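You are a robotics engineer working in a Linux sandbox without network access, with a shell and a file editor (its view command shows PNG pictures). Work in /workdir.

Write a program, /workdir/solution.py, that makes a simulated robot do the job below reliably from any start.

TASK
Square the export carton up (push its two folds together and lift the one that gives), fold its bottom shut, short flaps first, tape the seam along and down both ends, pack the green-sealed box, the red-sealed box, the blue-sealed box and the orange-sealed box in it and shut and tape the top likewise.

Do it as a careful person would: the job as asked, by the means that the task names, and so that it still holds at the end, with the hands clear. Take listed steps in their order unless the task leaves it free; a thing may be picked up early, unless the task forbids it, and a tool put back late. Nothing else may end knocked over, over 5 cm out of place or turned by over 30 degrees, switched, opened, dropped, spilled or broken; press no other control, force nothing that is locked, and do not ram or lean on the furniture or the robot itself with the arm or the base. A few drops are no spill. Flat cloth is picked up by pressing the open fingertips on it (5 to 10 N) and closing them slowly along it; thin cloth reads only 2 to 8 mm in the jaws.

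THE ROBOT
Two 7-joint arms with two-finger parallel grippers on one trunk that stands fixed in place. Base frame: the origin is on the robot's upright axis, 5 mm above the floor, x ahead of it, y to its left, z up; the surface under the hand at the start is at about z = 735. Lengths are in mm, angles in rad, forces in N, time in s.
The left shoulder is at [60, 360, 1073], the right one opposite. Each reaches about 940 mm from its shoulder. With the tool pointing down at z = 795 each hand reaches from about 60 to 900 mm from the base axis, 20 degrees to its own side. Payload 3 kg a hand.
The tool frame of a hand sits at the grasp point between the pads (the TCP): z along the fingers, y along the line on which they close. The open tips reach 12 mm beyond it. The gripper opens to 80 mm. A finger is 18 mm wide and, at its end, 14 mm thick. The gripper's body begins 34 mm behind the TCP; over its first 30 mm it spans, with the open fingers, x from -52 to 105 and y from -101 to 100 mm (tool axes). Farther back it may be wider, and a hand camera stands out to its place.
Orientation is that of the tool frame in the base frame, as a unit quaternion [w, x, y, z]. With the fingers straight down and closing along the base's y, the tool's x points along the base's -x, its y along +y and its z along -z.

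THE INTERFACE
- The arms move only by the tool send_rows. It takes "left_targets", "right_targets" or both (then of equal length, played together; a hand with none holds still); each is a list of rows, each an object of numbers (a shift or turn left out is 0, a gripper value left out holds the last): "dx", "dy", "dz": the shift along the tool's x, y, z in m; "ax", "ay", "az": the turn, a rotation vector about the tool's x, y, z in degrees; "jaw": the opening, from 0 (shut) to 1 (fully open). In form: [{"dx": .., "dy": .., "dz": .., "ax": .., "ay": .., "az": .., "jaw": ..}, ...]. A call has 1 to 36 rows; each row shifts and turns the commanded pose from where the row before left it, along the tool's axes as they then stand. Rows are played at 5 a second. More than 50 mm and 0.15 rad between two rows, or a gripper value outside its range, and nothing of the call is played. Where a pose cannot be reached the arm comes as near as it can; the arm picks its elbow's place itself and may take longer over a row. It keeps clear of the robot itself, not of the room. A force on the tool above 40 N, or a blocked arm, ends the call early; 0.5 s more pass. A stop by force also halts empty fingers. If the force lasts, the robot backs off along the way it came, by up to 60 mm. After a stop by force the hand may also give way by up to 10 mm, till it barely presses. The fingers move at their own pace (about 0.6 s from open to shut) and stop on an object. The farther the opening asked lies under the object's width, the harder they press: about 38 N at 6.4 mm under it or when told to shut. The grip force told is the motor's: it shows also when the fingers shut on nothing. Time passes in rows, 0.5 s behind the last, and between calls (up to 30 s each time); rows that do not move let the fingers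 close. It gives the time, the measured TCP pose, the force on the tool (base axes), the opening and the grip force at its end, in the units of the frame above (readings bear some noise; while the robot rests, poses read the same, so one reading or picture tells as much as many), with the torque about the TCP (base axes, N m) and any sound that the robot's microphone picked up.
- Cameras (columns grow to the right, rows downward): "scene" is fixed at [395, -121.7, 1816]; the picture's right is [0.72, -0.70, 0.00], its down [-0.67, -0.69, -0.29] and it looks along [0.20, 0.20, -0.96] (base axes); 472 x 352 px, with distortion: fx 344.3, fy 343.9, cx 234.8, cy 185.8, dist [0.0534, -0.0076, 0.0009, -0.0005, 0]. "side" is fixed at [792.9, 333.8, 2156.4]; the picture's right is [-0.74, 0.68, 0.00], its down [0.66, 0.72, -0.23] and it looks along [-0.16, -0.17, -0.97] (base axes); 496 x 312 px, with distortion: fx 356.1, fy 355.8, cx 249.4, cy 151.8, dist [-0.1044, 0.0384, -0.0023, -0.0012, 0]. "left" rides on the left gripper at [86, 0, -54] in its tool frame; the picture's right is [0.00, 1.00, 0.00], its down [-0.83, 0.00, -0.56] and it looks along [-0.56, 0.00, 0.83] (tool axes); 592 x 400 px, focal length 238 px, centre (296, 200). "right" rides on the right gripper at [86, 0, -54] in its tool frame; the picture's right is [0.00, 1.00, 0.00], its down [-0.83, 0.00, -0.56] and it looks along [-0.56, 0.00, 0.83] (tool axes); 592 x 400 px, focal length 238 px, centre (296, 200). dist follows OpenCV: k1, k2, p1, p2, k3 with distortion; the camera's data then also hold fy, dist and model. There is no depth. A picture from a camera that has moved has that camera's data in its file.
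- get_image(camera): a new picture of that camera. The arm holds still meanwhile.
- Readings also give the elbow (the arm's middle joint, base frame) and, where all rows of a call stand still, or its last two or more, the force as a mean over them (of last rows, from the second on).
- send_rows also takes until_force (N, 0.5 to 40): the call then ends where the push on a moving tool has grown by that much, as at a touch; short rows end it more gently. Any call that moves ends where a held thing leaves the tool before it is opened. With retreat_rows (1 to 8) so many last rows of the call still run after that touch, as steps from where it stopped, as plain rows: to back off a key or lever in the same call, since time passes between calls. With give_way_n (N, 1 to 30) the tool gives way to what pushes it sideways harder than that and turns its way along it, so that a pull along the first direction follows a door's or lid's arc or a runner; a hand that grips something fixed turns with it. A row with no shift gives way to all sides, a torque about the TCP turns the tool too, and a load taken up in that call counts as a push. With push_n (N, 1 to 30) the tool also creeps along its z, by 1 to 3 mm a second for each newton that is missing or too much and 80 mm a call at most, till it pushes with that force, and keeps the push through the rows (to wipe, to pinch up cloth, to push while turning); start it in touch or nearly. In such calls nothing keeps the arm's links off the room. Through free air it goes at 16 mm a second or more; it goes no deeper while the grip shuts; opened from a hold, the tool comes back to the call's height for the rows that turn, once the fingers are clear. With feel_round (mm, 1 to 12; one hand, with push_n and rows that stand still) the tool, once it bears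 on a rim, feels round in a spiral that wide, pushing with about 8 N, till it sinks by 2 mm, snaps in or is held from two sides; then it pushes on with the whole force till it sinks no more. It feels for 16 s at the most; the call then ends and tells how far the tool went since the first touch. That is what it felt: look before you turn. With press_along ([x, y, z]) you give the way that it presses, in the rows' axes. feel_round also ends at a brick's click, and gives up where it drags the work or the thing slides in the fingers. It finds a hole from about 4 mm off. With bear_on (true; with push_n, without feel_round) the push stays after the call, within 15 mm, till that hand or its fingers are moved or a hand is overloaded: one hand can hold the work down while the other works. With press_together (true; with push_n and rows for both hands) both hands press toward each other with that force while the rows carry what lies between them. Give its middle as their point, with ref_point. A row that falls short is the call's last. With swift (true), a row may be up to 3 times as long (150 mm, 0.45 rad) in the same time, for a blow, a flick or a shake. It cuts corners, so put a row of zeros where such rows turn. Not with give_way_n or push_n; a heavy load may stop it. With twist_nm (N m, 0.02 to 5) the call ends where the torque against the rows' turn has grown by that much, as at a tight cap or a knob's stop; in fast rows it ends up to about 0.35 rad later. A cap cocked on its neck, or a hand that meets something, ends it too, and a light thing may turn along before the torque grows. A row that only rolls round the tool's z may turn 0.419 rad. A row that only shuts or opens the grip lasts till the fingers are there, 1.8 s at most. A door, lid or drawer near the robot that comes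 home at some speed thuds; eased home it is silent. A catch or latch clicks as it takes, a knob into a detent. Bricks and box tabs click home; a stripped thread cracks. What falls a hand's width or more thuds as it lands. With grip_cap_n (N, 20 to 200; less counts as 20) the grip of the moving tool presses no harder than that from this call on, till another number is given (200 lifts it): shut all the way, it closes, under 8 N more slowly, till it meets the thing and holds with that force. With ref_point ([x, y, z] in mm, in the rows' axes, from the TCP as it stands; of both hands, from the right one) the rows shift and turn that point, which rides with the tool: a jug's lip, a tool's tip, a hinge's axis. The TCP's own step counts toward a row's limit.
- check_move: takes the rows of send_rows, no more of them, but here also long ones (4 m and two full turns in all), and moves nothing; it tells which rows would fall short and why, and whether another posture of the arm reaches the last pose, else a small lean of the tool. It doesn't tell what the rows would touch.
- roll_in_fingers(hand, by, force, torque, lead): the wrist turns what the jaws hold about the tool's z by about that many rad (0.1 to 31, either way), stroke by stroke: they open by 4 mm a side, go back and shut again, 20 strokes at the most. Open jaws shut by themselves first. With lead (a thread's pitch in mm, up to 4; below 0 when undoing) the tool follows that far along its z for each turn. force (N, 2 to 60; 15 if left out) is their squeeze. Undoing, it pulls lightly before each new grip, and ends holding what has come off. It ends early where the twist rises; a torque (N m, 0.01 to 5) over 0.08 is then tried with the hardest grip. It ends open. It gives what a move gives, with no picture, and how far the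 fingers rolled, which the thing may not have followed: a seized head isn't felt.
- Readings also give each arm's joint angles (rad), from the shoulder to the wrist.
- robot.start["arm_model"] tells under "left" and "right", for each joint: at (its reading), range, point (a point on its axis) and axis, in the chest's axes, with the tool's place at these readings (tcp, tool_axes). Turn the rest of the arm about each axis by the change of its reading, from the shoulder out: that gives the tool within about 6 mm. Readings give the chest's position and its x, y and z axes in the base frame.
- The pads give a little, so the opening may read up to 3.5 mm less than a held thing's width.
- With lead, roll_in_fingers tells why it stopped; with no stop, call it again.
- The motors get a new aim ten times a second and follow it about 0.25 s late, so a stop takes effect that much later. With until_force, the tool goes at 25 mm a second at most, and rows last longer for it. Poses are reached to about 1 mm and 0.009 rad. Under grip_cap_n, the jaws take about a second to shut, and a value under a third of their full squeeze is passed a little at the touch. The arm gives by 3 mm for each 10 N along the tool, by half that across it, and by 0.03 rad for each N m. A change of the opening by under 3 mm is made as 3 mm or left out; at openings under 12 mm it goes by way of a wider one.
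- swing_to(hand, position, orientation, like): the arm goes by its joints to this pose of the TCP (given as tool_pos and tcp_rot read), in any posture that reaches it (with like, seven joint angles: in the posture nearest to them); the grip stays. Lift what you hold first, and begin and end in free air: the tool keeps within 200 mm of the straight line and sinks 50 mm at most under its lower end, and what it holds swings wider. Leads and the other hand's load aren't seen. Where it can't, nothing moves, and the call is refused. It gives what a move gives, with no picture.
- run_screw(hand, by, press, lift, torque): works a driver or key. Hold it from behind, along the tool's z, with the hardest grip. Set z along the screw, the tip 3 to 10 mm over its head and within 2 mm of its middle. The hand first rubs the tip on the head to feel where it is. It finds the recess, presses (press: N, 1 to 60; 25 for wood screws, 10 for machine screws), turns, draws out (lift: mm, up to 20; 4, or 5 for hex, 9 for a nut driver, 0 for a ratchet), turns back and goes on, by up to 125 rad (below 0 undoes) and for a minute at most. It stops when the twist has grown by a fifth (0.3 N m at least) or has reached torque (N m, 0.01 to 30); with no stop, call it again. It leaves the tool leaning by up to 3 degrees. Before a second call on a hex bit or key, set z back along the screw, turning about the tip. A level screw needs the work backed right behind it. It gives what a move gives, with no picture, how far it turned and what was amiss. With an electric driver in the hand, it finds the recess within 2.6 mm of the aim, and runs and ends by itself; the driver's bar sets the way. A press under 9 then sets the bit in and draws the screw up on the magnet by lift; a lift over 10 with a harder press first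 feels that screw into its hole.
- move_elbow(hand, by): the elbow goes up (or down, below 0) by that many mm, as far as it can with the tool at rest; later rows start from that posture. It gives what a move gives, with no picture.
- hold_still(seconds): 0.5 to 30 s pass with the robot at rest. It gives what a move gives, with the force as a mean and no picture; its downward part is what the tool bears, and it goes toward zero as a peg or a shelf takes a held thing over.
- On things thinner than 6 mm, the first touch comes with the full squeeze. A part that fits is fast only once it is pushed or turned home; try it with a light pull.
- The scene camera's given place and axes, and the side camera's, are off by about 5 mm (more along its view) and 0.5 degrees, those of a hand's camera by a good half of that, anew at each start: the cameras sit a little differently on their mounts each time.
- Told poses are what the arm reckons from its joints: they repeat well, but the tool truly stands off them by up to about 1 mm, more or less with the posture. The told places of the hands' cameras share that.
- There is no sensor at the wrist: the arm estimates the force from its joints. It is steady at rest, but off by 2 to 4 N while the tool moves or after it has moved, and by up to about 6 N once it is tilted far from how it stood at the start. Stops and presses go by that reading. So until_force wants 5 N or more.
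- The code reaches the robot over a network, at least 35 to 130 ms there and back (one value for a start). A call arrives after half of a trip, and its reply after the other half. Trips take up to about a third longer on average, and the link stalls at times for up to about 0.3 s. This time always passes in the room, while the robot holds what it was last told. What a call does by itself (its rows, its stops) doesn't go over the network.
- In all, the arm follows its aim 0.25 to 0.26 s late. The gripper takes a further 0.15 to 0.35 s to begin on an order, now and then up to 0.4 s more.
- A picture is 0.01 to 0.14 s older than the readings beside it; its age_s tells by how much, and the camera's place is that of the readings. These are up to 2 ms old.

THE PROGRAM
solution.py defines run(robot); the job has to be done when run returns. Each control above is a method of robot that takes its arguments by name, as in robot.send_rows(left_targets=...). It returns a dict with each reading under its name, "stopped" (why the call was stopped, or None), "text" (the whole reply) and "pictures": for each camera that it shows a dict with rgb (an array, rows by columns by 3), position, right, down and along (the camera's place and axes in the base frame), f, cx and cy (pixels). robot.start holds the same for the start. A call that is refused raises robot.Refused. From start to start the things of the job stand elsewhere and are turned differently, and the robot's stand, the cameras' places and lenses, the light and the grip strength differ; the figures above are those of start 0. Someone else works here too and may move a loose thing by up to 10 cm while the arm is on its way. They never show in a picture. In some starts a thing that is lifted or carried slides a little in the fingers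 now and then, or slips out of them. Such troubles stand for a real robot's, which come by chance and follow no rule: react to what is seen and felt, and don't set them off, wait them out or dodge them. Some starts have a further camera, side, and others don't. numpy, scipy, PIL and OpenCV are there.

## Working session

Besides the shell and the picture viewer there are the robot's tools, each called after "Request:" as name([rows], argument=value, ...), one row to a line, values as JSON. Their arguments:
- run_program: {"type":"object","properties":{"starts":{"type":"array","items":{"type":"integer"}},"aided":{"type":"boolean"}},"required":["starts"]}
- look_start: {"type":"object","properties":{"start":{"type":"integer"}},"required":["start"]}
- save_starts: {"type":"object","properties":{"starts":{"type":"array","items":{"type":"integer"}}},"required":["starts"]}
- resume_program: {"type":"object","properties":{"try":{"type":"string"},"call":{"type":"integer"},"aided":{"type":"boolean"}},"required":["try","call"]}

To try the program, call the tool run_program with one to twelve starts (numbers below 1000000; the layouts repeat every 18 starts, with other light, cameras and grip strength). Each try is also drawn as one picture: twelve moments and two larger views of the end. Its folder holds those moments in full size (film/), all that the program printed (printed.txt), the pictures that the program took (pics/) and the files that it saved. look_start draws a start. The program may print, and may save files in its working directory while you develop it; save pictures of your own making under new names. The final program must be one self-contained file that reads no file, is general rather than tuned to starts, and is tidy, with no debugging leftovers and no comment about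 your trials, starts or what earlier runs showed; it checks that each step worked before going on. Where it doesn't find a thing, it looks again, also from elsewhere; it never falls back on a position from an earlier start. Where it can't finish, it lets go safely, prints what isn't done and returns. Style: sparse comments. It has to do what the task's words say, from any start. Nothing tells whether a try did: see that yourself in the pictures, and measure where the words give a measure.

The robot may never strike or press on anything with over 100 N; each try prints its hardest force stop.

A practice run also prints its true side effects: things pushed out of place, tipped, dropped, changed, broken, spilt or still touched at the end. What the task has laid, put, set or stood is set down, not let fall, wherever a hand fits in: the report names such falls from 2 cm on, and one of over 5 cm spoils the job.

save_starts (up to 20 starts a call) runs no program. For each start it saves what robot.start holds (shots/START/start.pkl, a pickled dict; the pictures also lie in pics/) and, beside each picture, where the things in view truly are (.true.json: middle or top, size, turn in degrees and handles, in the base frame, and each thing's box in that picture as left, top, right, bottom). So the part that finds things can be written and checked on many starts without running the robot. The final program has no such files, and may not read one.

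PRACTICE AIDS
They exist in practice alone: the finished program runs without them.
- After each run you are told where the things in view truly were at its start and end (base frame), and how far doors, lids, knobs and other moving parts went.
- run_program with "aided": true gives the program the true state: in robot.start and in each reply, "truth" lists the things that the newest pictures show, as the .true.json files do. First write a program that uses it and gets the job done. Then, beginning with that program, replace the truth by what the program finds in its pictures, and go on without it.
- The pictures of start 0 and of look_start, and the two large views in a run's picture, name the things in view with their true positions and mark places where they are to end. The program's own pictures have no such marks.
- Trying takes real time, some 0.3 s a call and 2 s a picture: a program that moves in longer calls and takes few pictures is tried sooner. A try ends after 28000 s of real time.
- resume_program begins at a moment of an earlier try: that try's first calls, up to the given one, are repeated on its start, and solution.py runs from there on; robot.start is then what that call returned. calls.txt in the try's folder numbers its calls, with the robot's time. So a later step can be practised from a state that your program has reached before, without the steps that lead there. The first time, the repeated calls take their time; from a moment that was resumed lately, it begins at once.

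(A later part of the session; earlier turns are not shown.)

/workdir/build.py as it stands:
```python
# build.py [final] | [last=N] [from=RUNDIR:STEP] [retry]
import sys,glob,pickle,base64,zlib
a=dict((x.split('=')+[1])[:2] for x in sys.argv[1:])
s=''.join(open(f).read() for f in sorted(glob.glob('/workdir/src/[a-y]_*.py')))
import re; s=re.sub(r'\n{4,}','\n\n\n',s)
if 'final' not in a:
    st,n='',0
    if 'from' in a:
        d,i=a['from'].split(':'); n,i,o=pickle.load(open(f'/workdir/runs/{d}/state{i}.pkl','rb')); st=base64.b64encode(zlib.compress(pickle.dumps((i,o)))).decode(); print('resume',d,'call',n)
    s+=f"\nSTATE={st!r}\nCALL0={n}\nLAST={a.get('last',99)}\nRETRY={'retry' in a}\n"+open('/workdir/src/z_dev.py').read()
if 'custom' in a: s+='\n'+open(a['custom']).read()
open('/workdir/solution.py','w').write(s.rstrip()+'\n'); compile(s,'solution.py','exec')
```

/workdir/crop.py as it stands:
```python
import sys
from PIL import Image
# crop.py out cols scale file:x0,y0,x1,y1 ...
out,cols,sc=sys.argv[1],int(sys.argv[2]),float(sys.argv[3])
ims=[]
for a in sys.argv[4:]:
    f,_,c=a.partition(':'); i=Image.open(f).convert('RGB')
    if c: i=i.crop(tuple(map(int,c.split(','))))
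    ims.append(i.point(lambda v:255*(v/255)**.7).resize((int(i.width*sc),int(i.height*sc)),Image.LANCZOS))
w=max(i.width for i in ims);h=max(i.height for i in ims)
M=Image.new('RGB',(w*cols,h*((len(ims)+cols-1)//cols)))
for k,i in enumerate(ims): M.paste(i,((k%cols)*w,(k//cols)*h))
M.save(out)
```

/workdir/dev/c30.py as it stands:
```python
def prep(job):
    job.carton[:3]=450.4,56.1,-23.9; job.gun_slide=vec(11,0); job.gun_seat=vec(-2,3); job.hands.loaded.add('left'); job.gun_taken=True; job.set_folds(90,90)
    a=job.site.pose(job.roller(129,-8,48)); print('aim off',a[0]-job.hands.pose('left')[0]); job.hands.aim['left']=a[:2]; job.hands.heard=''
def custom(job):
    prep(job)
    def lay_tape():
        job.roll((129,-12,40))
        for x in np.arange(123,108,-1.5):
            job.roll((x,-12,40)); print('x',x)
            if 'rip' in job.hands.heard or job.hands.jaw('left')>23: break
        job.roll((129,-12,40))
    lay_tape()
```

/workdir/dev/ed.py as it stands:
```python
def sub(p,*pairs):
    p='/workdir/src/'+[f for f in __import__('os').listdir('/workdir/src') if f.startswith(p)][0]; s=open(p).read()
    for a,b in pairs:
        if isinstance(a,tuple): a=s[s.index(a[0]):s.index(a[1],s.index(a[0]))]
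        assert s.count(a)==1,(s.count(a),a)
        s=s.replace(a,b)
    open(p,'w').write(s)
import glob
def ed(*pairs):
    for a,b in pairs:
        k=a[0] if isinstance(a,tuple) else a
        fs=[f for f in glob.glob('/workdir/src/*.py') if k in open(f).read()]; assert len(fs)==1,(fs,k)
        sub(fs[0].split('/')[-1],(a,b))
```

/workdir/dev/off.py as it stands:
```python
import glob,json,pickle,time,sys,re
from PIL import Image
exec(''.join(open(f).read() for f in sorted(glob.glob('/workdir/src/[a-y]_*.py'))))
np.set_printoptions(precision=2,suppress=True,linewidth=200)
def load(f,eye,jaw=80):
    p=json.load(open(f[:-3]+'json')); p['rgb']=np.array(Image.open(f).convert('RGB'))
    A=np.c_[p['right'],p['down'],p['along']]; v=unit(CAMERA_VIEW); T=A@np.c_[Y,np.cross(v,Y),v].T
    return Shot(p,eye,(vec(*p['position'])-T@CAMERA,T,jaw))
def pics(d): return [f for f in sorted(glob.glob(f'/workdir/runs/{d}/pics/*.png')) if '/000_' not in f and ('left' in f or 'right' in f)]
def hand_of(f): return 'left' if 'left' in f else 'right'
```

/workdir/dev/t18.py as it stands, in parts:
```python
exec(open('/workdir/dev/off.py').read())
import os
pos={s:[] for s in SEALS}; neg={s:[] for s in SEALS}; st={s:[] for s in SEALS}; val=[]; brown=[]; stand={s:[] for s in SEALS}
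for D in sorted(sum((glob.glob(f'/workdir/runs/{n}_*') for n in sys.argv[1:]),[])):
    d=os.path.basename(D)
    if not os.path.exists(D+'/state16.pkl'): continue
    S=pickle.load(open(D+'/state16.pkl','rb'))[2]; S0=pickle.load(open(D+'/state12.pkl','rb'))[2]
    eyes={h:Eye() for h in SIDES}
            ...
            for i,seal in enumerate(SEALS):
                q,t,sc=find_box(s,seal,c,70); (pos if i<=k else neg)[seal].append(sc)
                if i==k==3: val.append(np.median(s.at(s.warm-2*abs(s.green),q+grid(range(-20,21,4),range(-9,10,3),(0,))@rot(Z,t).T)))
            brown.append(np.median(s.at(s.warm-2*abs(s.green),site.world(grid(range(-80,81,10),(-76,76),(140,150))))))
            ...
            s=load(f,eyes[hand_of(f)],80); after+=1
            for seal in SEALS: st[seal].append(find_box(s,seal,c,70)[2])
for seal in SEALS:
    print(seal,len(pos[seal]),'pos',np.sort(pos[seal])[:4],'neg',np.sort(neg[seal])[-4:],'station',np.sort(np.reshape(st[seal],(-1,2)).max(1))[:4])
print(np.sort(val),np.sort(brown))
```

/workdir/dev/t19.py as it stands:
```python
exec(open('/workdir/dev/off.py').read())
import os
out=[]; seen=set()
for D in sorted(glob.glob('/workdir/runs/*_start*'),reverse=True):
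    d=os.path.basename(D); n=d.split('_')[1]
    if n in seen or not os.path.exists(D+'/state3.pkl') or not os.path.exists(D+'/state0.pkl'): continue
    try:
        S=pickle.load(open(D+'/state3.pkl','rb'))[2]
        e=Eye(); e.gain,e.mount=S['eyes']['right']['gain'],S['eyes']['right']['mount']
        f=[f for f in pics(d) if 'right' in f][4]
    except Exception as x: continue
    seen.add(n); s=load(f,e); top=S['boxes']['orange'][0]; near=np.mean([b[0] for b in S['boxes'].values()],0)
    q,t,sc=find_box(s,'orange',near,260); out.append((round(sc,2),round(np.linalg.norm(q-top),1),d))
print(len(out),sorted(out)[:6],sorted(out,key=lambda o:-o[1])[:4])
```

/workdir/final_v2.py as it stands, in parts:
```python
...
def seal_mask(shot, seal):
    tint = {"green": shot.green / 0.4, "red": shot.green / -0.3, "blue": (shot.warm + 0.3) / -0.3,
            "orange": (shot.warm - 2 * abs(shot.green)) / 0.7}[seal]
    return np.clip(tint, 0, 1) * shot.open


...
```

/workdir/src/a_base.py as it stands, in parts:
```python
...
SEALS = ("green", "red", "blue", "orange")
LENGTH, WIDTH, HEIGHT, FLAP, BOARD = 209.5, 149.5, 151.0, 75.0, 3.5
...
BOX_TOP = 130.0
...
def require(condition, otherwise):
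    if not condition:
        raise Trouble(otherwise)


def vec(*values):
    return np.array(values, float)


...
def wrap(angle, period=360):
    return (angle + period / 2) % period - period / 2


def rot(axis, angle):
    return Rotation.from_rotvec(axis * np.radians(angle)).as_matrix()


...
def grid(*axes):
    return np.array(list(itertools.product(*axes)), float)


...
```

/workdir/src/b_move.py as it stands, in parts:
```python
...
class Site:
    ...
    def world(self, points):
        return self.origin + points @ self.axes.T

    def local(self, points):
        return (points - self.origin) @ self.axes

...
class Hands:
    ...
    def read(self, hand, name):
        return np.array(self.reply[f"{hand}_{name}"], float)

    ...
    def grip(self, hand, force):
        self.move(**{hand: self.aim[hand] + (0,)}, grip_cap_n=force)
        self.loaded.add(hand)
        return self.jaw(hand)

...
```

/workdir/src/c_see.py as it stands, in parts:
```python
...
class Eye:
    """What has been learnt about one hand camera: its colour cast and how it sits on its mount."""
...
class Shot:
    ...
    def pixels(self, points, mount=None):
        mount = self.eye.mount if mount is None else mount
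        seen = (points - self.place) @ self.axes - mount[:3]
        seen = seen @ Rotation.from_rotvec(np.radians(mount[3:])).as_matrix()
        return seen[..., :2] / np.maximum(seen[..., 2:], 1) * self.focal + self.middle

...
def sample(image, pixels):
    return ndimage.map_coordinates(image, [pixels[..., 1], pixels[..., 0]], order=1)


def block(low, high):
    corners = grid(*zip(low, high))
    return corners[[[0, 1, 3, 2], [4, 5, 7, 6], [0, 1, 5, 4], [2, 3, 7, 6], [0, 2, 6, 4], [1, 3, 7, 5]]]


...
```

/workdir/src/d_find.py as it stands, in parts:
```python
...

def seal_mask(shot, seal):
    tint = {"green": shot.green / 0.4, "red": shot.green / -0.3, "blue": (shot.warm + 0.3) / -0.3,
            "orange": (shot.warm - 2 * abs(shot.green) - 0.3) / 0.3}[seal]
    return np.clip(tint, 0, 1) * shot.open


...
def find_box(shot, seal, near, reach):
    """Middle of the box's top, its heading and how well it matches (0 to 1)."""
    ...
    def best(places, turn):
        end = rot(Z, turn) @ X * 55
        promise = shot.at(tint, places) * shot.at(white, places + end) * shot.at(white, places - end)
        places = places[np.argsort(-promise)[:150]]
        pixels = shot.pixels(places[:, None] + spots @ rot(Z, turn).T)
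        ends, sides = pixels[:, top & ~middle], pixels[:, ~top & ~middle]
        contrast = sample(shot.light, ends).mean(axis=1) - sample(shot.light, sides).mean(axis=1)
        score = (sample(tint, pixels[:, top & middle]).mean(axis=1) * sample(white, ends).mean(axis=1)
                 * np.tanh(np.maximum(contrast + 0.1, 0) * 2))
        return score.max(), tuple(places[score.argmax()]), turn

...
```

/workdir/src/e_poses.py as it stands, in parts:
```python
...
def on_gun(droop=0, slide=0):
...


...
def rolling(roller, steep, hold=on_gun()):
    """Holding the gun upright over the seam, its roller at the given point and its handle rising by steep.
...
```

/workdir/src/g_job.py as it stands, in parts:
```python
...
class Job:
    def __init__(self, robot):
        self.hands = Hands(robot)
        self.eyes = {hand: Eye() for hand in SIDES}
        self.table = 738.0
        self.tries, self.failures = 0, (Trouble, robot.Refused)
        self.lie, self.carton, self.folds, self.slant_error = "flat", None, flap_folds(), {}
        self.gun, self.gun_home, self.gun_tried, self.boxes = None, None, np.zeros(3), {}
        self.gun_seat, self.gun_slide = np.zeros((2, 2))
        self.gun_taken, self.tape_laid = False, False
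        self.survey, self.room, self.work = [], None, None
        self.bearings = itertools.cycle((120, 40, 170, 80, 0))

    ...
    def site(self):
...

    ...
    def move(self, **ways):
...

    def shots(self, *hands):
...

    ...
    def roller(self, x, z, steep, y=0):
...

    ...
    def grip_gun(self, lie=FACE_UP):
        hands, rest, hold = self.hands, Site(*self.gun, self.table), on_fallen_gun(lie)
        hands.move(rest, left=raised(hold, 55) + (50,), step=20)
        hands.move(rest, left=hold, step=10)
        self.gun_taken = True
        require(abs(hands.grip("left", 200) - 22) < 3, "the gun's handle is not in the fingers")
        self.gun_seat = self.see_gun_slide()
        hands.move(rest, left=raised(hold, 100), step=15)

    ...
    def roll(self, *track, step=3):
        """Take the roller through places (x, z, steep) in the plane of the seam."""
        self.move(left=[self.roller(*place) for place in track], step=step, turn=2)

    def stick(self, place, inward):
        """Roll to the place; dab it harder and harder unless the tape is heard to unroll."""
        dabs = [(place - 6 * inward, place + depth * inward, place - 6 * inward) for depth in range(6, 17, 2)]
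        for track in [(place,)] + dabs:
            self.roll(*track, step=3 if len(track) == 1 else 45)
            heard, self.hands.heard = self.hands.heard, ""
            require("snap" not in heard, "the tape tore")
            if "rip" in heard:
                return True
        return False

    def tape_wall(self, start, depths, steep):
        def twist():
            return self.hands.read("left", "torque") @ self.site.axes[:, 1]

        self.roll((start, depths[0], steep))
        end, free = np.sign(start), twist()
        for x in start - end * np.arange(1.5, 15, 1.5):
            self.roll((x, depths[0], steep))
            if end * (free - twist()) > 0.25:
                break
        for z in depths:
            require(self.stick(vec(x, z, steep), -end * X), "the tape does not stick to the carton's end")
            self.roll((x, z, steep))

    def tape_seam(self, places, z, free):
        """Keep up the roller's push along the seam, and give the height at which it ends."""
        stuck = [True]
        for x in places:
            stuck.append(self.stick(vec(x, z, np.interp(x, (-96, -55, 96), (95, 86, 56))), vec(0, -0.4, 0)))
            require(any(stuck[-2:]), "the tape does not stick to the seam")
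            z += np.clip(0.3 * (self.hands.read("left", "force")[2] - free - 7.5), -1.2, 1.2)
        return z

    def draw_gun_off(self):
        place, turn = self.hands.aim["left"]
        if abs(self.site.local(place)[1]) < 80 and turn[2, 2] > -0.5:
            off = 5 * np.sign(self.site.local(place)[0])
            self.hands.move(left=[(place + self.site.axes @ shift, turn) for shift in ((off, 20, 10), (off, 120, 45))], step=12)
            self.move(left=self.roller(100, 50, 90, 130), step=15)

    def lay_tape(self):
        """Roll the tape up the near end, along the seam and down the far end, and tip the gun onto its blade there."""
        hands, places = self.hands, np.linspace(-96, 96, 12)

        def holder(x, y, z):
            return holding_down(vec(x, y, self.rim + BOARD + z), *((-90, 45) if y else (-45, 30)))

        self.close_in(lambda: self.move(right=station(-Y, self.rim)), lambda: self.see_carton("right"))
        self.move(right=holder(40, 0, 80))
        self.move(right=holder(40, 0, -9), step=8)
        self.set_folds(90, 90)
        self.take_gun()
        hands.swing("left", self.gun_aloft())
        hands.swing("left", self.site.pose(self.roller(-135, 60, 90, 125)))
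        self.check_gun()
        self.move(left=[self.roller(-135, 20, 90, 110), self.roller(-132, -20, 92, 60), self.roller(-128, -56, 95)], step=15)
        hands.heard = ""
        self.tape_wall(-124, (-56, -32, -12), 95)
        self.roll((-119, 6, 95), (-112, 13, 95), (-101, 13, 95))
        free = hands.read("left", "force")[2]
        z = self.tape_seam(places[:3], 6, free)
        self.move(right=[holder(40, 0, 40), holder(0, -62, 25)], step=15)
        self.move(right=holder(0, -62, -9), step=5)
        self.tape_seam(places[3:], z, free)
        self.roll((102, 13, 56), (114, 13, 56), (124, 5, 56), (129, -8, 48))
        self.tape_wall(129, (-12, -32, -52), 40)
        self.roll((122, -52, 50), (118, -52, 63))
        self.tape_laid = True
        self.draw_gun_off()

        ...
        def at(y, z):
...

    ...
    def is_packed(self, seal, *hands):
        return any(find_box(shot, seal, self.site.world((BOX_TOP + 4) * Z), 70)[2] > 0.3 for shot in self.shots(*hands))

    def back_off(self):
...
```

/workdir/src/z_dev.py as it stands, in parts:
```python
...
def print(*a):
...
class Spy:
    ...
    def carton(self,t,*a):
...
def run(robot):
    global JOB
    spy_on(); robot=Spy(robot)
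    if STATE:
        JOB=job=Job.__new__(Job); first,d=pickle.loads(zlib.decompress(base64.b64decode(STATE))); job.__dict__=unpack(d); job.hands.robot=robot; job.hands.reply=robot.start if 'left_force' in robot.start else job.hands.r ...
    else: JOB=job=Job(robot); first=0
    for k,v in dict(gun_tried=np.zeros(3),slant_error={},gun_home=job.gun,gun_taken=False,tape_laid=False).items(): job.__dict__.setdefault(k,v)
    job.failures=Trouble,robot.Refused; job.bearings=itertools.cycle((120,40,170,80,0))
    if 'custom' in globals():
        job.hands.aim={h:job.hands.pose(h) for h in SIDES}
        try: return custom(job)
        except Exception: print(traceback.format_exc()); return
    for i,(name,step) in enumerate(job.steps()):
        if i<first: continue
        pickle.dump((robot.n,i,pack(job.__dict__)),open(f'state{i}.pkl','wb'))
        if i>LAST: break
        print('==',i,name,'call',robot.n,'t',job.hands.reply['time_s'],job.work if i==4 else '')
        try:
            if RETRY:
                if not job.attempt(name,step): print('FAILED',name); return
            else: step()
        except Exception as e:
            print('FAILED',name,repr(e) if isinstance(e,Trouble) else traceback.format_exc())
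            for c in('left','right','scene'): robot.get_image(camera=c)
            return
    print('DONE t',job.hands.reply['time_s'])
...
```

```bash
cd /workdir && sed -n 92,128p src/b_move.py; grep -n "grip(" src/*.py; cat > dev/c31.py <<'EOF'
exec_prep=None
def custom(job):
    r=job.hands.robot.r
    def show(t,x): print(t,x['left_gripper_width'],x['left_grip_force'],x['right_gripper_width'],x['right_grip_force'],[l for l in x['text'].split('\n') if not l.startswith(('left_','right_','chest','time'))])
    show('start',r.start)
    show('jaw0',r.send_rows(left_targets=[{'jaw':0}]*5))
    show('cap60',r.send_rows(left_targets=[{'jaw':0}]*5,grip_cap_n=60))
    show('cap200',r.send_rows(left_targets=[{'jaw':0}]*5,grip_cap_n=200))
    show('jaw.15',r.send_rows(left_targets=[{'jaw':.16}]*5))
    show('jaw0',r.send_rows(left_targets=[{'jaw':0}]*5))
    show('cap20',r.send_rows(left_targets=[{'jaw':0}]*5,grip_cap_n=20))
EOF
python3 build.py from=138_start215:9 custom=dev/c31.py
```

```text
    def wait(self, seconds):
        self.reply = self.robot.hold_still(seconds=seconds)

    def paths(self, ways, step, turn):
        """Cut the hands' waypoints into equally many short steps; rolls go the way the wrist allows."""
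        paths = {hand: [self.aim[hand]] for hand in ways}
        wrists = {hand: model.roll_sign * (self.read(hand, "joint angles")[6] - model.limits[:, 6].mean())
                  for hand, model in self.models.items()}
        for i in range(max(map(len, ways.values()))):
            legs, count = {}, 1
            for hand, way in ways.items():
                start, goal = paths[hand][-1], way[min(i, len(way) - 1)]
                change = start[1].T @ goal[1]
                lean = np.cross(Z, change[:, 2])
                lean *= np.arctan2(np.linalg.norm(lean), change[2, 2]) / (np.linalg.norm(lean) + 1e-12)
                roll = (Rotation.from_rotvec(-lean) * Rotation.from_matrix(change)).as_rotvec()[2]
                if abs(roll) > 0.6 and abs(wrists[hand] + roll) > np.pi:
                    roll -= 2 * np.pi * np.sign(roll)
                wrists[hand] += roll
                legs[hand] = start, goal, lean, roll
                count = max(count, np.linalg.norm(goal[0] - start[0]) / step,
                            np.degrees(np.linalg.norm(lean + roll * Z)) / turn)
            for hand, (start, goal, lean, roll) in legs.items():
                for part in np.linspace(0, 1, int(np.ceil(count - 1e-6)) + 1)[1:]:
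                    change = Rotation.from_rotvec(lean * part) * Rotation.from_rotvec(Z * roll * part)
                    paths[hand].append((start[0] + (goal[0] - start[0]) * part, start[1] @ change.as_matrix()) + goal[2:])
        return {hand: path[1:] for hand, path in paths.items()}

    def rows(self, hand, path):
        rows = []
        for before, pose in zip([self.aim[hand]] + path, path):
            shift = (pose[0] - before[0]) @ before[1] / 1000
            turn = np.degrees(Rotation.from_matrix(before[1].T @ pose[1]).as_rotvec())
            values = np.r_[shift, turn, np.clip(pose[2:], 0, 80) / 80].tolist()
            rows.append(dict(zip(("dx", "dy", "dz", "ax", "ay", "az", "jaw"), values)))
        return rows

src/b_move.py:192:    def grip(self, hand, force):
src/g_job.py:310:        require(2 < hands.grip("left", 20) < 6, "the flap is not in the fingers")
src/g_job.py:431:        require(abs(hands.grip("left", 200) - 22) < 3, "the gun's handle is not in the fingers")
src/g_job.py:685:        require(21 < hands.grip(hand, 20) < 28, f"the {seal}-sealed box is not in the fingers")
resume 138_start215 call 160
```

Request:
resume_program(try="138_start215", call=178)

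```text
start 215: the program ran to its end; ended at 409 s after 6 calls; force stops 0; side effects: ship back bottom is still touched; ship front bottom is still touched; ship gun is still touched; picture: runs/140_start215/film.png
truly, at the start (base frame, mm): green-sealed box middle [570.0, -189.0, 811.0], turned -175.0 degrees; export carton inside top [580.0, 155.0, 822.0], turned -153.0 degrees; red-sealed box middle [573.0, -247.0, 811.0], turned -175.0 degrees; blue-sealed box middle [580.0, -305.0, 811.0], turned -175.0 degrees; orange-sealed box middle [583.0, -363.0, 811.0], turned -175.0 degrees; ribbed foam stand middle [577.0, -276.0, 761.0], turned -175.0 degrees; export carton left bottom flap middle [588.0, 205.0, 752.0], turned to 0.0 degrees (shut 90.0, open 0.0); export carton front bottom flap middle [560.0, 195.0, 746.0], turned to 0.0 degrees (shut 90.0, open 0.0); export carton left wall middle [639.0, 107.0, 752.0], turned to 2.0 degrees (shut 90.0, open 0.0); export carton back bottom flap middle [426.0, 126.0, 755.0], turned to 0.0 degrees (shut 90.0, open 0.0); export carton back wall middle [478.0, 25.0, 755.0], turned to 178.0 degrees (shut 90.0, open 0.0); export carton right wall middle [451.0, 11.0, 748.0], turned to 2.0 degrees (shut 90.0, open 0.0); export carton left top flap middle [689.0, 9.0, 752.0], turned to 0.0 degrees (shut 90.0, open 0.0); export carton right top flap middle [502.0, -87.0, 748.0], turned to -0.0 degrees (shut 90.0, open 0.0); export carton front top flap middle [664.0, -8.0, 746.0], turned to 0.0 degrees (shut 90.0, open 0.0); export carton back top flap middle [530.0, -76.0, 755.0], turned to 0.0 degrees (shut 90.0, open 0.0)
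truly, at the end (base frame, mm): export carton middle [418.0, -19.0, 895.0], turned -23.0 degrees; green-sealed box middle [570.0, -189.0, 811.0], turned -175.0 degrees; export carton inside top [448.0, 51.0, 965.0], turned -23.0 degrees; red-sealed box middle [573.0, -247.0, 811.0], turned -175.0 degrees; blue-sealed box middle [580.0, -305.0, 811.0], turned -175.0 degrees; orange-sealed box middle [583.0, -363.0, 811.0], turned -175.0 degrees; export carton right bottom flap middle [511.0, 24.0, 967.0], turned to 90.1 degrees (shut 90.0, open 0.0); export carton back bottom flap middle [464.0, 87.0, 971.0], turned to 90.3 degrees (shut 90.0, open 0.0); export carton front bottom flap middle [433.0, 16.0, 971.0], turned to 90.3 degrees (shut 90.0, open 0.0); red tape gun middle [763.0, 444.0, 773.0], turned -3.0 degrees; export carton left bottom flap middle [385.0, 79.0, 967.0], turned to 90.1 degrees (shut 90.0, open 0.0); export carton right wall middle [546.0, 9.0, 895.0], turned to 89.7 degrees (shut 90.0, open 0.0); export carton back wall middle [479.0, 122.0, 895.0], turned to 90.3 degrees (shut 90.0, open 0.0); export carton left wall middle [350.0, 94.0, 895.0], turned to 89.7 degrees (shut 90.0, open 0.0); export carton back top flap middle [478.0, 121.0, 782.0], turned to 1.8 degrees (shut 90.0, open 0.0); export carton front top flap middle [419.0, -16.0, 782.0], turned to 4.0 degrees (shut 90.0, open 0.0)
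truly, parts that move: export carton left bottom flap turns from 90 (shut) to 0 (open) degrees: 0 at the start, 0 to 139.6 on the way, 90.1 at the end; export carton front bottom flap turns from 90 (shut) to 0 (open) degrees: 0 at the start, -91 to 90.3 on the way, 90.3 at the end; export carton left wall turns from 90 (shut) to 0 (open) degrees: 2 at the start, 2 to 135 on the way, 89.7 at the end; export carton back bottom flap turns from 90 (shut) to 0 (open) degrees: 0 at the start, -92.1 to 90.3 on the way, 90.3 at the end; export carton back wall turns from 90 (shut) to 0 (open) degrees: 178 at the start, 45 to 178 on the way, 90.3 at the end; export carton right wall turns from 90 (shut) to 0 (open) degrees: 2 at the start, 2 to 135 on the way, 89.7 at the end; export carton left top flap turns from 90 (shut) to 0 (open) degrees: 0 at the start, 0 to 1.4 on the way, 1.4 at the end; export carton right top flap turns from 90 (shut) to 0 (open) degrees: -0 at the start, -0 to -0 on the way, -0 at the end
```

```bash
cd /workdir && cat $(ls -d runs/* | tail -1)/log.txt | cut -c1-300
```

```text
start 22.1 20.6 78.9 0.1 ["left joints allow a turn about the tool's z of: [1.047, -6.109]"]
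jaw0 22.1 21.4 78.9 0.0 ["left joints allow a turn about the tool's z of: [1.047, -6.109]"]
cap60 22.1 20.8 78.9 0.1 ["left joints allow a turn about the tool's z of: [1.047, -6.109]"]
cap200 22.1 21.5 78.9 0.1 ["left joints allow a turn about the tool's z of: [1.047, -6.109]"]
jaw.15 22.1 20.9 78.9 0.0 ["left joints allow a turn about the tool's z of: [1.047, -6.109]"]
jaw0 22.1 20.9 78.9 0.1 ["left joints allow a turn about the tool's z of: [1.047, -6.109]"]
cap20 22.1 20.6 78.9 0.0 ["left joints allow a turn about the tool's z of: [1.047, -6.109]"]
```

```bash
cd /workdir && head -3 dev/c30.py > dev/c32.py && cat >> dev/c32.py <<'EOF'
def custom(job):
    prep(job); H=job.hands
    def go(x,z,st,tw):
        p,R=on_gun(*job.gun_slide); H.heard=''
        job.move(left=rolling(vec(x,0,job.rim+BOARD+z),st,(p,rot(Z,tw)@R)),step=3,turn=2); print('      ^',x,z,st,round(tw,1)); return H.heard
    a=rolling(vec(0,0,0),40); b=rolling(vec(0,0,0),40,(on_gun()[0],rot(Z,5)@on_gun()[1])); sg=-np.sign((b[1]@a[1].T@(-a[0])+a[0])[0]); print('sign',sg)
    def lay_tape():
        go(129,-12,40,0); go(121,-12,40,0); tw=0
        for z in (-12,-32,-52):
            for k in range(10):
                if go(121,z,40,sg*tw): break
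                tw+=.8
            tw-=.8
        for st in range(42,64,2):
            if 'snap' in go(122,-52,st,sg*(tw-2)): break
    lay_tape()
EOF
python3 build.py from=138_start215:9 custom=dev/c32.py; cat > ll.sh <<'EOF'
d=$(ls -d runs/* | tail -1); sed 's/ c\[[^]]*\] yaw[-0-9]* //; s/lay_tape l //; s/ G2[0-9]//' $d/log.txt | sed ':a;N;$!ba;s/\n      ^/ @/g' | tail -${1:-60} | cut -c1-140
EOF
```

```text
resume 138_start215 call 160
```

Request:
resume_program(try="138_start215", call=215, aided=true)

```text
start 215: the program ran to its end; ended at 501 s after 25 calls; force stops 0; side effects: ship front bottom is still touched; ship gun is still touched; picture: runs/141_start215/film.png
truly, at the start (base frame, mm): green-sealed box middle [570.0, -189.0, 811.0], turned -175.0 degrees; export carton inside top [580.0, 155.0, 822.0], turned -153.0 degrees; red-sealed box middle [573.0, -247.0, 811.0], turned -175.0 degrees; blue-sealed box middle [580.0, -305.0, 811.0], turned -175.0 degrees; orange-sealed box middle [583.0, -363.0, 811.0], turned -175.0 degrees; ribbed foam stand middle [577.0, -276.0, 761.0], turned -175.0 degrees; export carton left bottom flap middle [588.0, 205.0, 752.0], turned to 0.0 degrees (shut 90.0, open 0.0); export carton front bottom flap middle [560.0, 195.0, 746.0], turned to 0.0 degrees (shut 90.0, open 0.0); export carton left wall middle [639.0, 107.0, 752.0], turned to 2.0 degrees (shut 90.0, open 0.0); export carton back bottom flap middle [426.0, 126.0, 755.0], turned to 0.0 degrees (shut 90.0, open 0.0); export carton back wall middle [478.0, 25.0, 755.0], turned to 178.0 degrees (shut 90.0, open 0.0); export carton right wall middle [451.0, 11.0, 748.0], turned to 2.0 degrees (shut 90.0, open 0.0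); export carton left top flap middle [689.0, 9.0, 752.0], turned to 0.0 degrees (shut 90.0, open 0.0); export carton right top flap middle [502.0, -87.0, 748.0], turned to -0.0 degrees (shut 90.0, open 0.0); export carton front top flap middle [664.0, -8.0, 746.0], turned to 0.0 degrees (shut 90.0, open 0.0); export carton back top flap middle [530.0, -76.0, 755.0], turned to 0.0 degrees (shut 90.0, open 0.0)
truly, at the end (base frame, mm): export carton middle [417.0, -20.0, 895.0], turned -23.0 degrees; green-sealed box middle [570.0, -189.0, 811.0], turned -175.0 degrees; export carton inside top [448.0, 50.0, 965.0], turned -23.0 degrees; red-sealed box middle [573.0, -247.0, 811.0], turned -175.0 degrees; blue-sealed box middle [580.0, -305.0, 811.0], turned -175.0 degrees; orange-sealed box middle [583.0, -363.0, 811.0], turned -175.0 degrees; export carton front bottom flap middle [432.0, 15.0, 971.0], turned to 90.3 degrees (shut 90.0, open 0.0); red tape gun middle [583.0, -4.0, 1071.0], turned 156.0 degrees; export carton left bottom flap middle [385.0, 77.0, 967.0], turned to 90.0 degrees (shut 90.0, open 0.0); export carton right bottom flap middle [511.0, 23.0, 967.0], turned to 90.0 degrees (shut 90.0, open 0.0); export carton back bottom flap middle [463.0, 86.0, 971.0], turned to 90.2 degrees (shut 90.0, open 0.0); ribbed foam stand middle [577.0, -276.0, 761.0], turned -175.0 degrees
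truly, parts that move: export carton left bottom flap turns from 90 (shut) to 0 (open) degrees: 0 at the start, 0 to 90 on the way, 90 at the end; export carton front bottom flap turns from 90 (shut) to 0 (open) degrees: 0 at the start, 0 to 90.3 on the way, 90.3 at the end; export carton left wall turns from 90 (shut) to 0 (open) degrees: 2 at the start, 2 to 2 on the way, 2 at the end; export carton back bottom flap turns from 90 (shut) to 0 (open) degrees: 0 at the start, 0 to 90.3 on the way, 90.2 at the end; export carton back wall turns from 90 (shut) to 0 (open) degrees: 178 at the start, 178 to 178 on the way, 178 at the end; export carton right wall turns from 90 (shut) to 0 (open) degrees: 2 at the start, 2 to 2 on the way, 2 at the end; export carton left top flap turns from 90 (shut) to 0 (open) degrees: 0 at the start, 0 to 0 on the way, 0 at the end; export carton right top flap turns from 90 (shut) to 0 (open) degrees: -0 at the start, -0 to -0 on the way, -0 at the end
```

```bash
cd /workdir && bash ll.sh
```

```text
aim off [-1.4  1.6 -1. ]
sign 1.0
  161 F[-2 5 -2] w22.1 T-0.50 ?  @ 129 -12 40 0
  162 F[0 3 -2] w22.1 T-0.48 ?  @ 121 -12 40 0
  163 F[1 4 -2] w22.1 T-0.67 ?  @ 121 -12 40 0.0
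  164 F[2 3 -1] w22.1 T-0.80 ?  @ 121 -12 40 0.8
  165 F[2 3 -2] w22.4 T-0.85 ?  @ 121 -12 40 1.6
  166 F[2 2 -1] w22.4 T-0.89 ?  @ 121 -12 40 2.4
  167 F[2 2 -2] w22.8 T-0.90 ?  heard: rip @ 121 -12 40 3.2
  168 F[-1 4 -1] w22.8 T-0.62 ?  @ 121 -32 40 2.4
  169 F[1 3 -2] w22.8 T-0.93 ?  @ 121 -32 40 3.2
  170 F[1 2 -1] w23.1 T-1.05 ?  @ 121 -32 40 4.0
  171 F[1 2 -2] w23.4 T-1.07 ?  heard: rip @ 121 -32 40 4.8
  172 F[2 4 -1] w23.4 T-0.84 ?  @ 121 -52 40 4.0
  173 F[2 3 -2] w23.4 T-0.99 ?  @ 121 -52 40 4.8
  174 F[3 3 -2] w23.8 T-0.92 ?  heard: rip @ 121 -52 40 5.6
  175 F[0 4 -3] w23.8 T-0.42 ?  @ 122 -52 42 2.8
  176 F[-1 4 -4] w23.8 T-0.39 ?  @ 122 -52 44 2.8
  177 F[0 5 -3] w23.8 T-0.44 ?  @ 122 -52 46 2.8
  178 F[-1 4 -2] w23.8 T-0.40 ?  @ 122 -52 48 2.8
  179 F[0 3 -2] w23.8 T-0.39 ?  @ 122 -52 50 2.8
  180 F[0 4 -4] w23.8 T-0.44 ?  @ 122 -52 52 2.8
  181 F[0 5 -4] w23.8 T-0.33 ?  @ 122 -52 54 2.8
  182 F[-1 4 -4] w23.8 T-0.38 ?  @ 122 -52 56 2.8
  183 F[0 3 -4] w23.8 T-0.37 ?  @ 122 -52 58 2.8
  184 F[0 4 -4] w23.8 T-0.37 ?  @ 122 -52 60 2.8
  185 F[0 3 -4] w23.8 T-0.38 ?  @ 122 -52 62 2.8
```

```bash
cd /workdir && awk '$1>=213 && $1<=257{printf "%s:%.1f ",$1,$2-t}{t=$2}' runs/137_start215/calls.txt; echo; awk '$1>=213 && $1<=237{printf "%s:%.1f ",$1,$2-t}{t=$2}' runs/138_start215/calls.txt; echo; python3 crop.py v/a.png 3 0.7 $(ls runs/137_start215/pics/*.png | awk -F/ '$4+0>214' | head -3); sed -n 172,191p src/b_move.py
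```

```text
213:2.6 214:2.6 215:5.6 216:2.8 217:0.9 218:0.8 219:0.8 220:0.8 221:0.8 222:0.8 223:0.8 224:1.0 225:0.8 226:1.2 227:1.4 228:1.0 229:2.0 230:1.2 231:1.4 232:1.2 233:1.4 234:1.7 235:1.0 236:0.8 237:0.9 238:0.8 239:0.9 240:0.8 241:1.1 242:0.8 243:0.8 244:1.0 245:0.8 246:0.8 247:8.0 248:7.8 249:7.8 250:1.7 251:2.3 252:3.4 253:1.0 254:2.0 255:3.3 256:1.2 257:0.2 
213:2.8 214:2.7 215:5.9 216:2.8 217:0.9 218:0.8 219:0.8 220:0.8 221:0.8 222:0.8 223:0.8 224:0.9 225:1.2 226:1.2 227:1.0 228:2.0 229:1.4 230:1.2 231:1.0 232:2.0 233:1.2 234:1.2 235:1.2 236:1.2 237:1.5 
        return self.move(**{hand: pose[:2]})

    def rise(self, height, hands=SIDES, **pace):
        ways = {hand: [self.models[hand].lifted(pose, min(pose[0][2] + 50, height), np.inf),
                       self.models[hand].lifted(pose, height)]
                for hand, pose in self.aim.items() if hand in hands and pose[0][2] < height - 5}
        if ways:
            self.move(**ways, **pace)

    def travel(self, site, height, **goals):
        """Rise to a height over the table, go across and come down to the goals."""
        def room_for(hand):
            return min(np.linalg.norm(goals[hand][0] - pose[0]) for other, pose in self.aim.items() if other != hand)

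        goals, height = {hand: site.pose(goal) for hand, goal in goals.items()}, site.origin[2] + height
        self.rise(height, goals)
        for hand in sorted(goals, key=room_for, reverse=True):
            self.swing(hand, self.models[hand].lifted(goals[hand], height))
        self.move(**goals)
```

View /workdir/v/a.png

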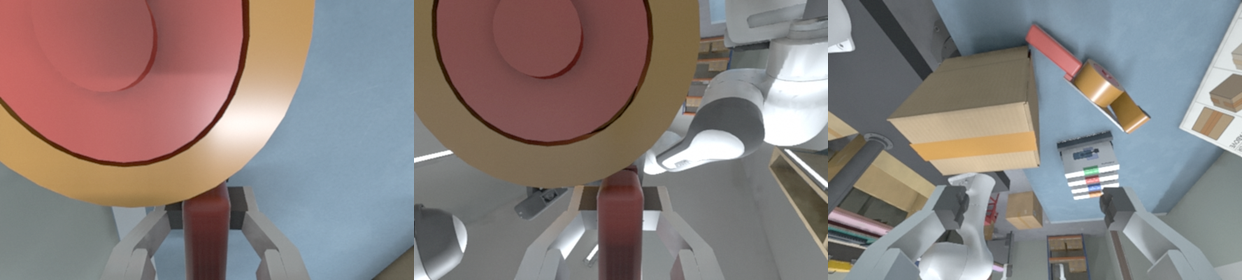

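```bash
cd /workdir && python3 - <<'EOF'
exec(open('/workdir/dev/ed.py').read())
ed(('"orange": (shot.warm - 2 * abs(shot.green) - 0.3) / 0.3}[seal]','"orange": (shot.warm - 2 * abs(shot.green)) / 0.7}[seal]'),
('''        return any(find_box(shot, seal, self.site.world((BOX_TOP + 4) * Z), 70)[2] > 0.3 for shot in self.shots(*hands))
''','''        """Board is nearly orange, so only a match that lies lengthwise within the walls counts."""
        found = [find_box(shot, seal, self.site.world((BOX_TOP + 4) * Z), 70) for shot in self.shots(*hands)]
        return any(score > 0.3 and abs(self.site.local(top)[0]) < 25 and abs(wrap(turn - self.carton[2], 180)) < 25
                   for top, turn, score in found)
'''),
('''        self.move(left=[self.roller(*place) for place in track], step=step, turn=2)
''','''        self.roller_place = track[-1]
        self.move(left=[self.roller(*place) for place in track], step=step, turn=2)
'''),
('''        """Roll to the place; dab it harder and harder unless the tape is heard to unroll."""
        dabs = [(place - 6 * inward, place + depth * inward, place - 6 * inward) for depth in range(6, 17, 2)]
        for track in [(place,)] + dabs:
            self.roll(*track, step=3 if len(track) == 1 else 45)
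            heard, self.hands.heard = self.hands.heard, ""
            require("snap" not in heard, "the tape tore")
            if "rip" in heard:
                return True
        return False
''','''        """Roll to the place and dab it until the tape is heard to unroll; None if it is not.

        The dabs move inward, as the gun gives in a weak grip. Tells how far they have moved.
        """
        for give, stroke in [(0, (0,))] + [(give, (-6, 6, -6)) for give in range(0, 13, 2)]:
            self.roll(*[place + (give + depth) * inward for depth in stroke], step=3 if len(stroke) == 1 else 45)
            heard, self.hands.heard = self.hands.heard, ""
            require("snap" not in heard, "the tape tore")
            if "rip" in heard:
                return give
        return None
'''),
('''            require(self.stick(vec(x, z, steep), -end * X), "the tape does not stick to the carton's end")
            self.roll((x, z, steep))
''','''            give = self.stick(vec(x, z, steep), -end * X)
            require(give is not None, "the tape does not stick to the carton's end")
            x -= end * give
            self.roll((x, z, steep))
'''),
('''            stuck.append(self.stick(vec(x, z, np.interp(x, (-96, -55, 96), (95, 86, 56))), vec(0, -0.4, 0)))
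''','''            stuck.append(self.stick(vec(x, z, np.interp(x, (-96, -55, 96), (95, 86, 56))), vec(0, -0.4, 0)) is not None)
'''),
('''    def draw_gun_off(self):
        place, turn = self.hands.aim["left"]
        if abs(self.site.local(place)[1]) < 80 and turn[2, 2] > -0.5:
            off = 5 * np.sign(self.site.local(place)[0])
            self.hands.move(left=[(place + self.site.axes @ shift, turn) for shift in ((off, 20, 10), (off, 120, 45))], step=12)
            self.move(left=self.roller(100, 50, 90, 130), step=15)
''','''    def cut_tape(self):
        x, z, _ = self.roller_place
        self.roll((x + 1, z, 50))
        for inward in (3, 6, 9, 12):
            self.roll((x - inward, z, 63))
            if "snap" in self.hands.heard:
                break

    def draw_gun_off(self):
        if self.roller_place is not None:
            (x, z, steep), self.roller_place = self.roller_place, None
            self.move(left=[self.roller(x + 7 * np.sign(x), z + up, max(steep, 63), aside)
                            for aside, up in ((0, 3), (20, 10), (120, 45))], step=12)
            self.move(left=self.roller(100, 50, 90, 130), step=15)
'''),
('''        self.roll((122, -52, 50), (118, -52, 63))
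''','''        self.cut_tape()
'''),
('''        self.gun_taken, self.tape_laid = False, False
''','''        self.gun_taken, self.tape_laid, self.roller_place = False, False, None
'''),
('''        self.gun_taken = True
        require(abs(hands.grip("left", 200)''','''        self.gun_taken, self.roller_place = True, None
        require(abs(hands.grip("left", 200)'''),
('gun_taken=False,tape_laid=False).items()','gun_taken=False,tape_laid=False,roller_place=None).items()'))
s=open('dev/t18.py').read()
s=s.replace("q,t,sc=find_box(s,seal,c,70); (pos","q,t,sc=find_box(s,seal,c,70); sc*=abs(site.local(q)[0])<25 and abs(wrap(t-S['carton'][2],180))<25; xs+=[site.local(q)[0]]*(i<=k); (pos").replace("val=[];","val=[]; xs=[];").replace("print(np.sort(val),np.sort(brown))","print(min(xs),max(xs))")
open('dev/t18.py','w').write(s)
EOF
python3 dev/t18.py 132 133; grep -h "lay_tape.*snap" -B1 runs/13[23]_*/log.txt | grep -o "gun\[[0-9]*" | sed 's/gun\[//' | paste - - | sort | uniq -c | tr '\n\t' '; '; python3 build.py last=9 retry
```

```text
green 72 pos [0.61 0.64 0.64 0.65] neg [] station [0.62 0.64 0.64 0.65]
red 54 pos [0.49 0.5  0.5  0.5 ] neg [0.   0.   0.   0.02] station [0.44 0.45 0.46 0.47]
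blue 36 pos [0.55 0.55 0.65 0.65] neg [0. 0. 0. 0.] station [0.6  0.66 0.66 0.67]
orange 18 pos [0.66 0.74 0.76 0.76] neg [0.24 0.24 0.26 0.29] station [0.75 0.76 0.78 0.79]
-2.676458801316726 9.000822978638237
      1 121 126;      1 121 129;      2 122 126;      2 122 127;      1 122 128;      1 122 131;      2 123 126;      1 123 127;      2 123 128;      3 123 129;      3 123 130;      1 123 133;      1 124 126;      1 124 127;      2 124 128;      1 124 130;      1 124 131;      1 125 128;      3 125 130;      1 125 131;      1 128 128;
```

```bash
cd /workdir && sed -i "s/if 'right' in f\]\[4\]/if 'right' in f][5]/" dev/t19.py && python3 dev/t19.py | sed 's/np.float[0-9]*//g' && python3 - <<'EOF'
exec(open('/workdir/dev/ed.py').read())
ed(('''        score = (sample(tint, pixels[:, top & middle]).mean(axis=1) * sample(white, ends).mean(axis=1)
                 * np.tanh(np.maximum(contrast + 0.1, 0) * 2))
''','''        sealed, plain = (sample(mask, part).reshape(len(places), -1, 4).mean(axis=1)
                         for mask, part in ((tint, pixels[:, top & middle]), (white, ends)))
        score = (sealed * plain).mean(axis=1) * np.tanh(np.maximum(contrast + 0.1, 0) * 2)
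'''))
EOF
(python3 dev/t18.py 132 133) & python3 dev/t19.py | sed 's/np.float[0-9]*//g'; wait; python3 - <<'EOF'
exec(open('/workdir/dev/off.py').read())
d='138_start216'; P=[f for f in pics(d) if 'right' in f]; e=Eye(); load(P[0],e); s=load(P[5],e)
print([round(float(find_box(s,x,vec(650,-177,864),260)[2]),2) for x in SEALS])
EOF
python3 build.py last=9 retry
```

```text
57 [((0.33), (2.3), '091_start43'), ((0.43), (2.3), '113_start7'), ((0.58), (2.4), '091_start36'), ((0.59), (1.0), '114_start115'), ((0.62), (0.8), '106_start61'), ((0.63), (1.2), '090_start8')] [((0.68), (2.8), '138_start215'), ((0.79), (2.7), '106_start40'), ((0.77), (2.7), '073_start4'), ((0.58), (2.4), '091_start36')]
57 [((0.33), (2.3), '091_start43'), ((0.43), (2.3), '113_start7'), ((0.58), (2.4), '091_start36'), ((0.59), (1.0), '114_start115'), ((0.62), (0.8), '106_start61'), ((0.63), (1.2), '090_start8')] [((0.68), (2.8), '138_start215'), ((0.79), (2.7), '106_start40'), ((0.77), (2.7), '073_start4'), ((0.58), (2.4), '091_start36')]
green 72 pos [0.61 0.64 0.64 0.65] neg [] station [0.62 0.64 0.64 0.65]
red 54 pos [0.49 0.5  0.5  0.5 ] neg [0. 0. 0. 0.] station [0.44 0.45 0.47 0.47]
blue 36 pos [0.55 0.55 0.65 0.65] neg [0.   0.   0.   0.01] station [0.6  0.66 0.66 0.67]
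orange 18 pos [0.66 0.74 0.76 0.76] neg [0.25 0.25 0.27 0.29] station [0.75 0.76 0.78 0.79]
-2.676458801316726 9.000822978638237
[0.79, 0.81, 0.68, 0.51]
```

```bash
cd /workdir && python3 - <<'EOF'
exec(open('/workdir/dev/ed.py').read())
ed(('''        sealed, plain = (sample(mask, part).reshape(len(places), -1, 4).mean(axis=1)
                         for mask, part in ((tint, pixels[:, top & middle]), (white, ends)))
        score = (sealed * plain).mean(axis=1) * np.tanh(np.maximum(contrast + 0.1, 0) * 2)
''','''        score = (sample(tint, pixels[:, top & middle]).mean(axis=1) * sample(white, ends).mean(axis=1)
                 * np.tanh(np.maximum(contrast + 0.1, 0) * 2))
'''))
s=open('dev/t18.py').read()
s=s.replace("                if i==k==3:","""                if i==3>k and sc>.2: ims.append(crop(f,s,q,t))
                if i==k==3:""").replace("import os","""import os
ims=[]
def crop(f,s,q,t):
    im=cv2.copyMakeBorder(cv2.imread(f),130,130,130,130,0); g=q+grid(range(-20,21,4),range(-9,10,3),(0,))@rot(Z,t).T
    print(f[-32:],'warm %.2f green %.2f'%(np.median(s.at(s.warm,g)),np.median(s.at(s.green,g))))
    cv2.polylines(im,[np.int32(130+s.pixels(q+block((-82,-12,0),(82,12,0))[4]@rot(Z,t).T))],True,(0,255,0)); u,v=np.int32(s.pixels(q)); return im[v+50:v+210,u:u+260]""")
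s=s[:s.index("for seal in SEALS:\n    print")]+"""
ims=ims[:4]
for d in ('091_start43','113_start7','091_start36','114_start115'):
    S=pickle.load(open(f'/workdir/runs/{d}/state3.pkl','rb'))[2]; e=Eye(); e.gain,e.mount=S['eyes']['right']['gain'],S['eyes']['right']['mount']
    f=[f for f in pics(d) if 'right' in f][5]; s=load(f,e); ims.append(crop(f,s,*S['boxes']['orange']))
cv2.imwrite('/workdir/v/a.png',np.vstack([np.hstack(ims[:4]),np.hstack(ims[4:])]))
"""
open('dev/t26.py','w').write(s)
EOF
python3 dev/t26.py 132 133
```

```text
/132_start118/pics/445_right.png warm 0.34 green -0.01
/132_start119/pics/416_right.png warm 0.32 green -0.02
/132_start120/pics/406_right.png warm 0.34 green -0.02
/132_start121/pics/415_right.png warm 0.32 green -0.01
/132_start122/pics/406_right.png warm 0.37 green -0.01
/132_start123/pics/409_right.png warm 0.32 green -0.01
/132_start124/pics/411_right.png warm 0.30 green -0.01
s/132_start65/pics/490_right.png warm 0.43 green -0.01
/133_start125/pics/407_right.png warm 0.36 green -0.01
/133_start126/pics/406_right.png warm 0.37 green -0.00
/133_start128/pics/406_right.png warm 0.41 green -0.00
/133_start129/pics/442_right.png warm 0.34 green -0.00
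/133_start131/pics/422_right.png warm 0.32 green -0.01
/133_start132/pics/405_right.png warm 0.37 green -0.02
/133_start133/pics/410_right.png warm 0.35 green 0.00
/133_start134/pics/408_right.png warm 0.31 green -0.01
s/091_start43/pics/046_right.png warm 0.36 green 0.04
ns/113_start7/pics/046_right.png warm 0.44 green 0.02
s/091_start36/pics/046_right.png warm 0.54 green -0.01
/114_start115/pics/046_right.png warm 0.65 green -0.07
```

View /workdir/v/a.png

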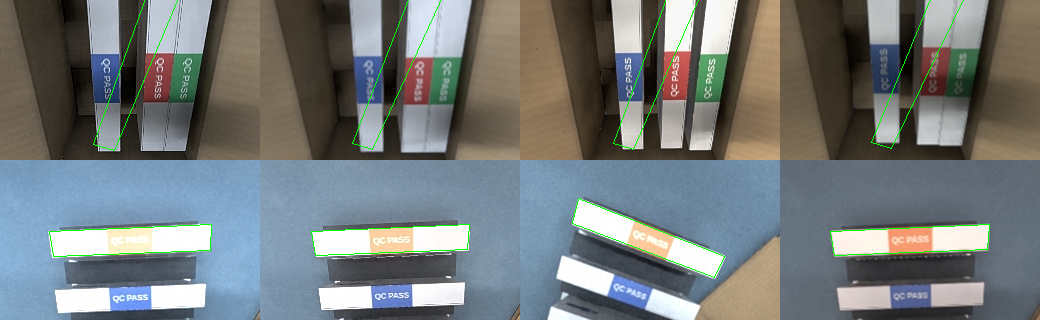

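```bash
cd /workdir && python3 - <<'EOF'
exec(open('/workdir/dev/ed.py').read())
ed(('180)) < 25\n                   for top','180)) < 10\n                   for top'),
('''def seal_mask(shot, seal):
''','''def seal_mask(shot, seal):
    """Orange looks paler where its red is over-exposed."""
    orange = np.interp(shot.rgb[..., 0] / shot.eye.gain[0], (240, 260), (0.7, 0.4))
'''),('abs(shot.green)) / 0.7}[seal]','abs(shot.green)) / orange}[seal]'))
EOF
sed -i 's/180))<25;/180))<10;/' dev/t18.py; (python3 dev/t18.py 132 133) & python3 dev/t19.py | sed 's/np.float[0-9]*//g'; wait; python3 build.py last=9 retry
```

```text
57 [((0.57), (1.3), '091_start43'), ((0.66), (1.2), '090_start8'), ((0.69), (1.0), '133_start133'), ((0.71), (1.1), '112_start28'), ((0.71), (1.6), '133_start125'), ((0.71), (1.9), '091_start38')] [((0.79), (2.7), '106_start40'), ((0.77), (2.7), '073_start4'), ((0.72), (2.6), '114_start108'), ((0.76), (2.4), '089_start12')]
green 72 pos [0.61 0.64 0.64 0.65] neg [] station [0.62 0.64 0.64 0.65]
red 54 pos [0. 0. 0. 0.] neg [0.   0.   0.   0.02] station [0.44 0.45 0.46 0.47]
blue 36 pos [0.55 0.55 0.65 0.65] neg [0. 0. 0. 0.] station [0.6  0.66 0.66 0.67]
orange 18 pos [0.66 0.74 0.76 0.76] neg [0. 0. 0. 0.] station [0.81 0.85 0.87 0.87]
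-2.676458801316726 9.000822978638237
```

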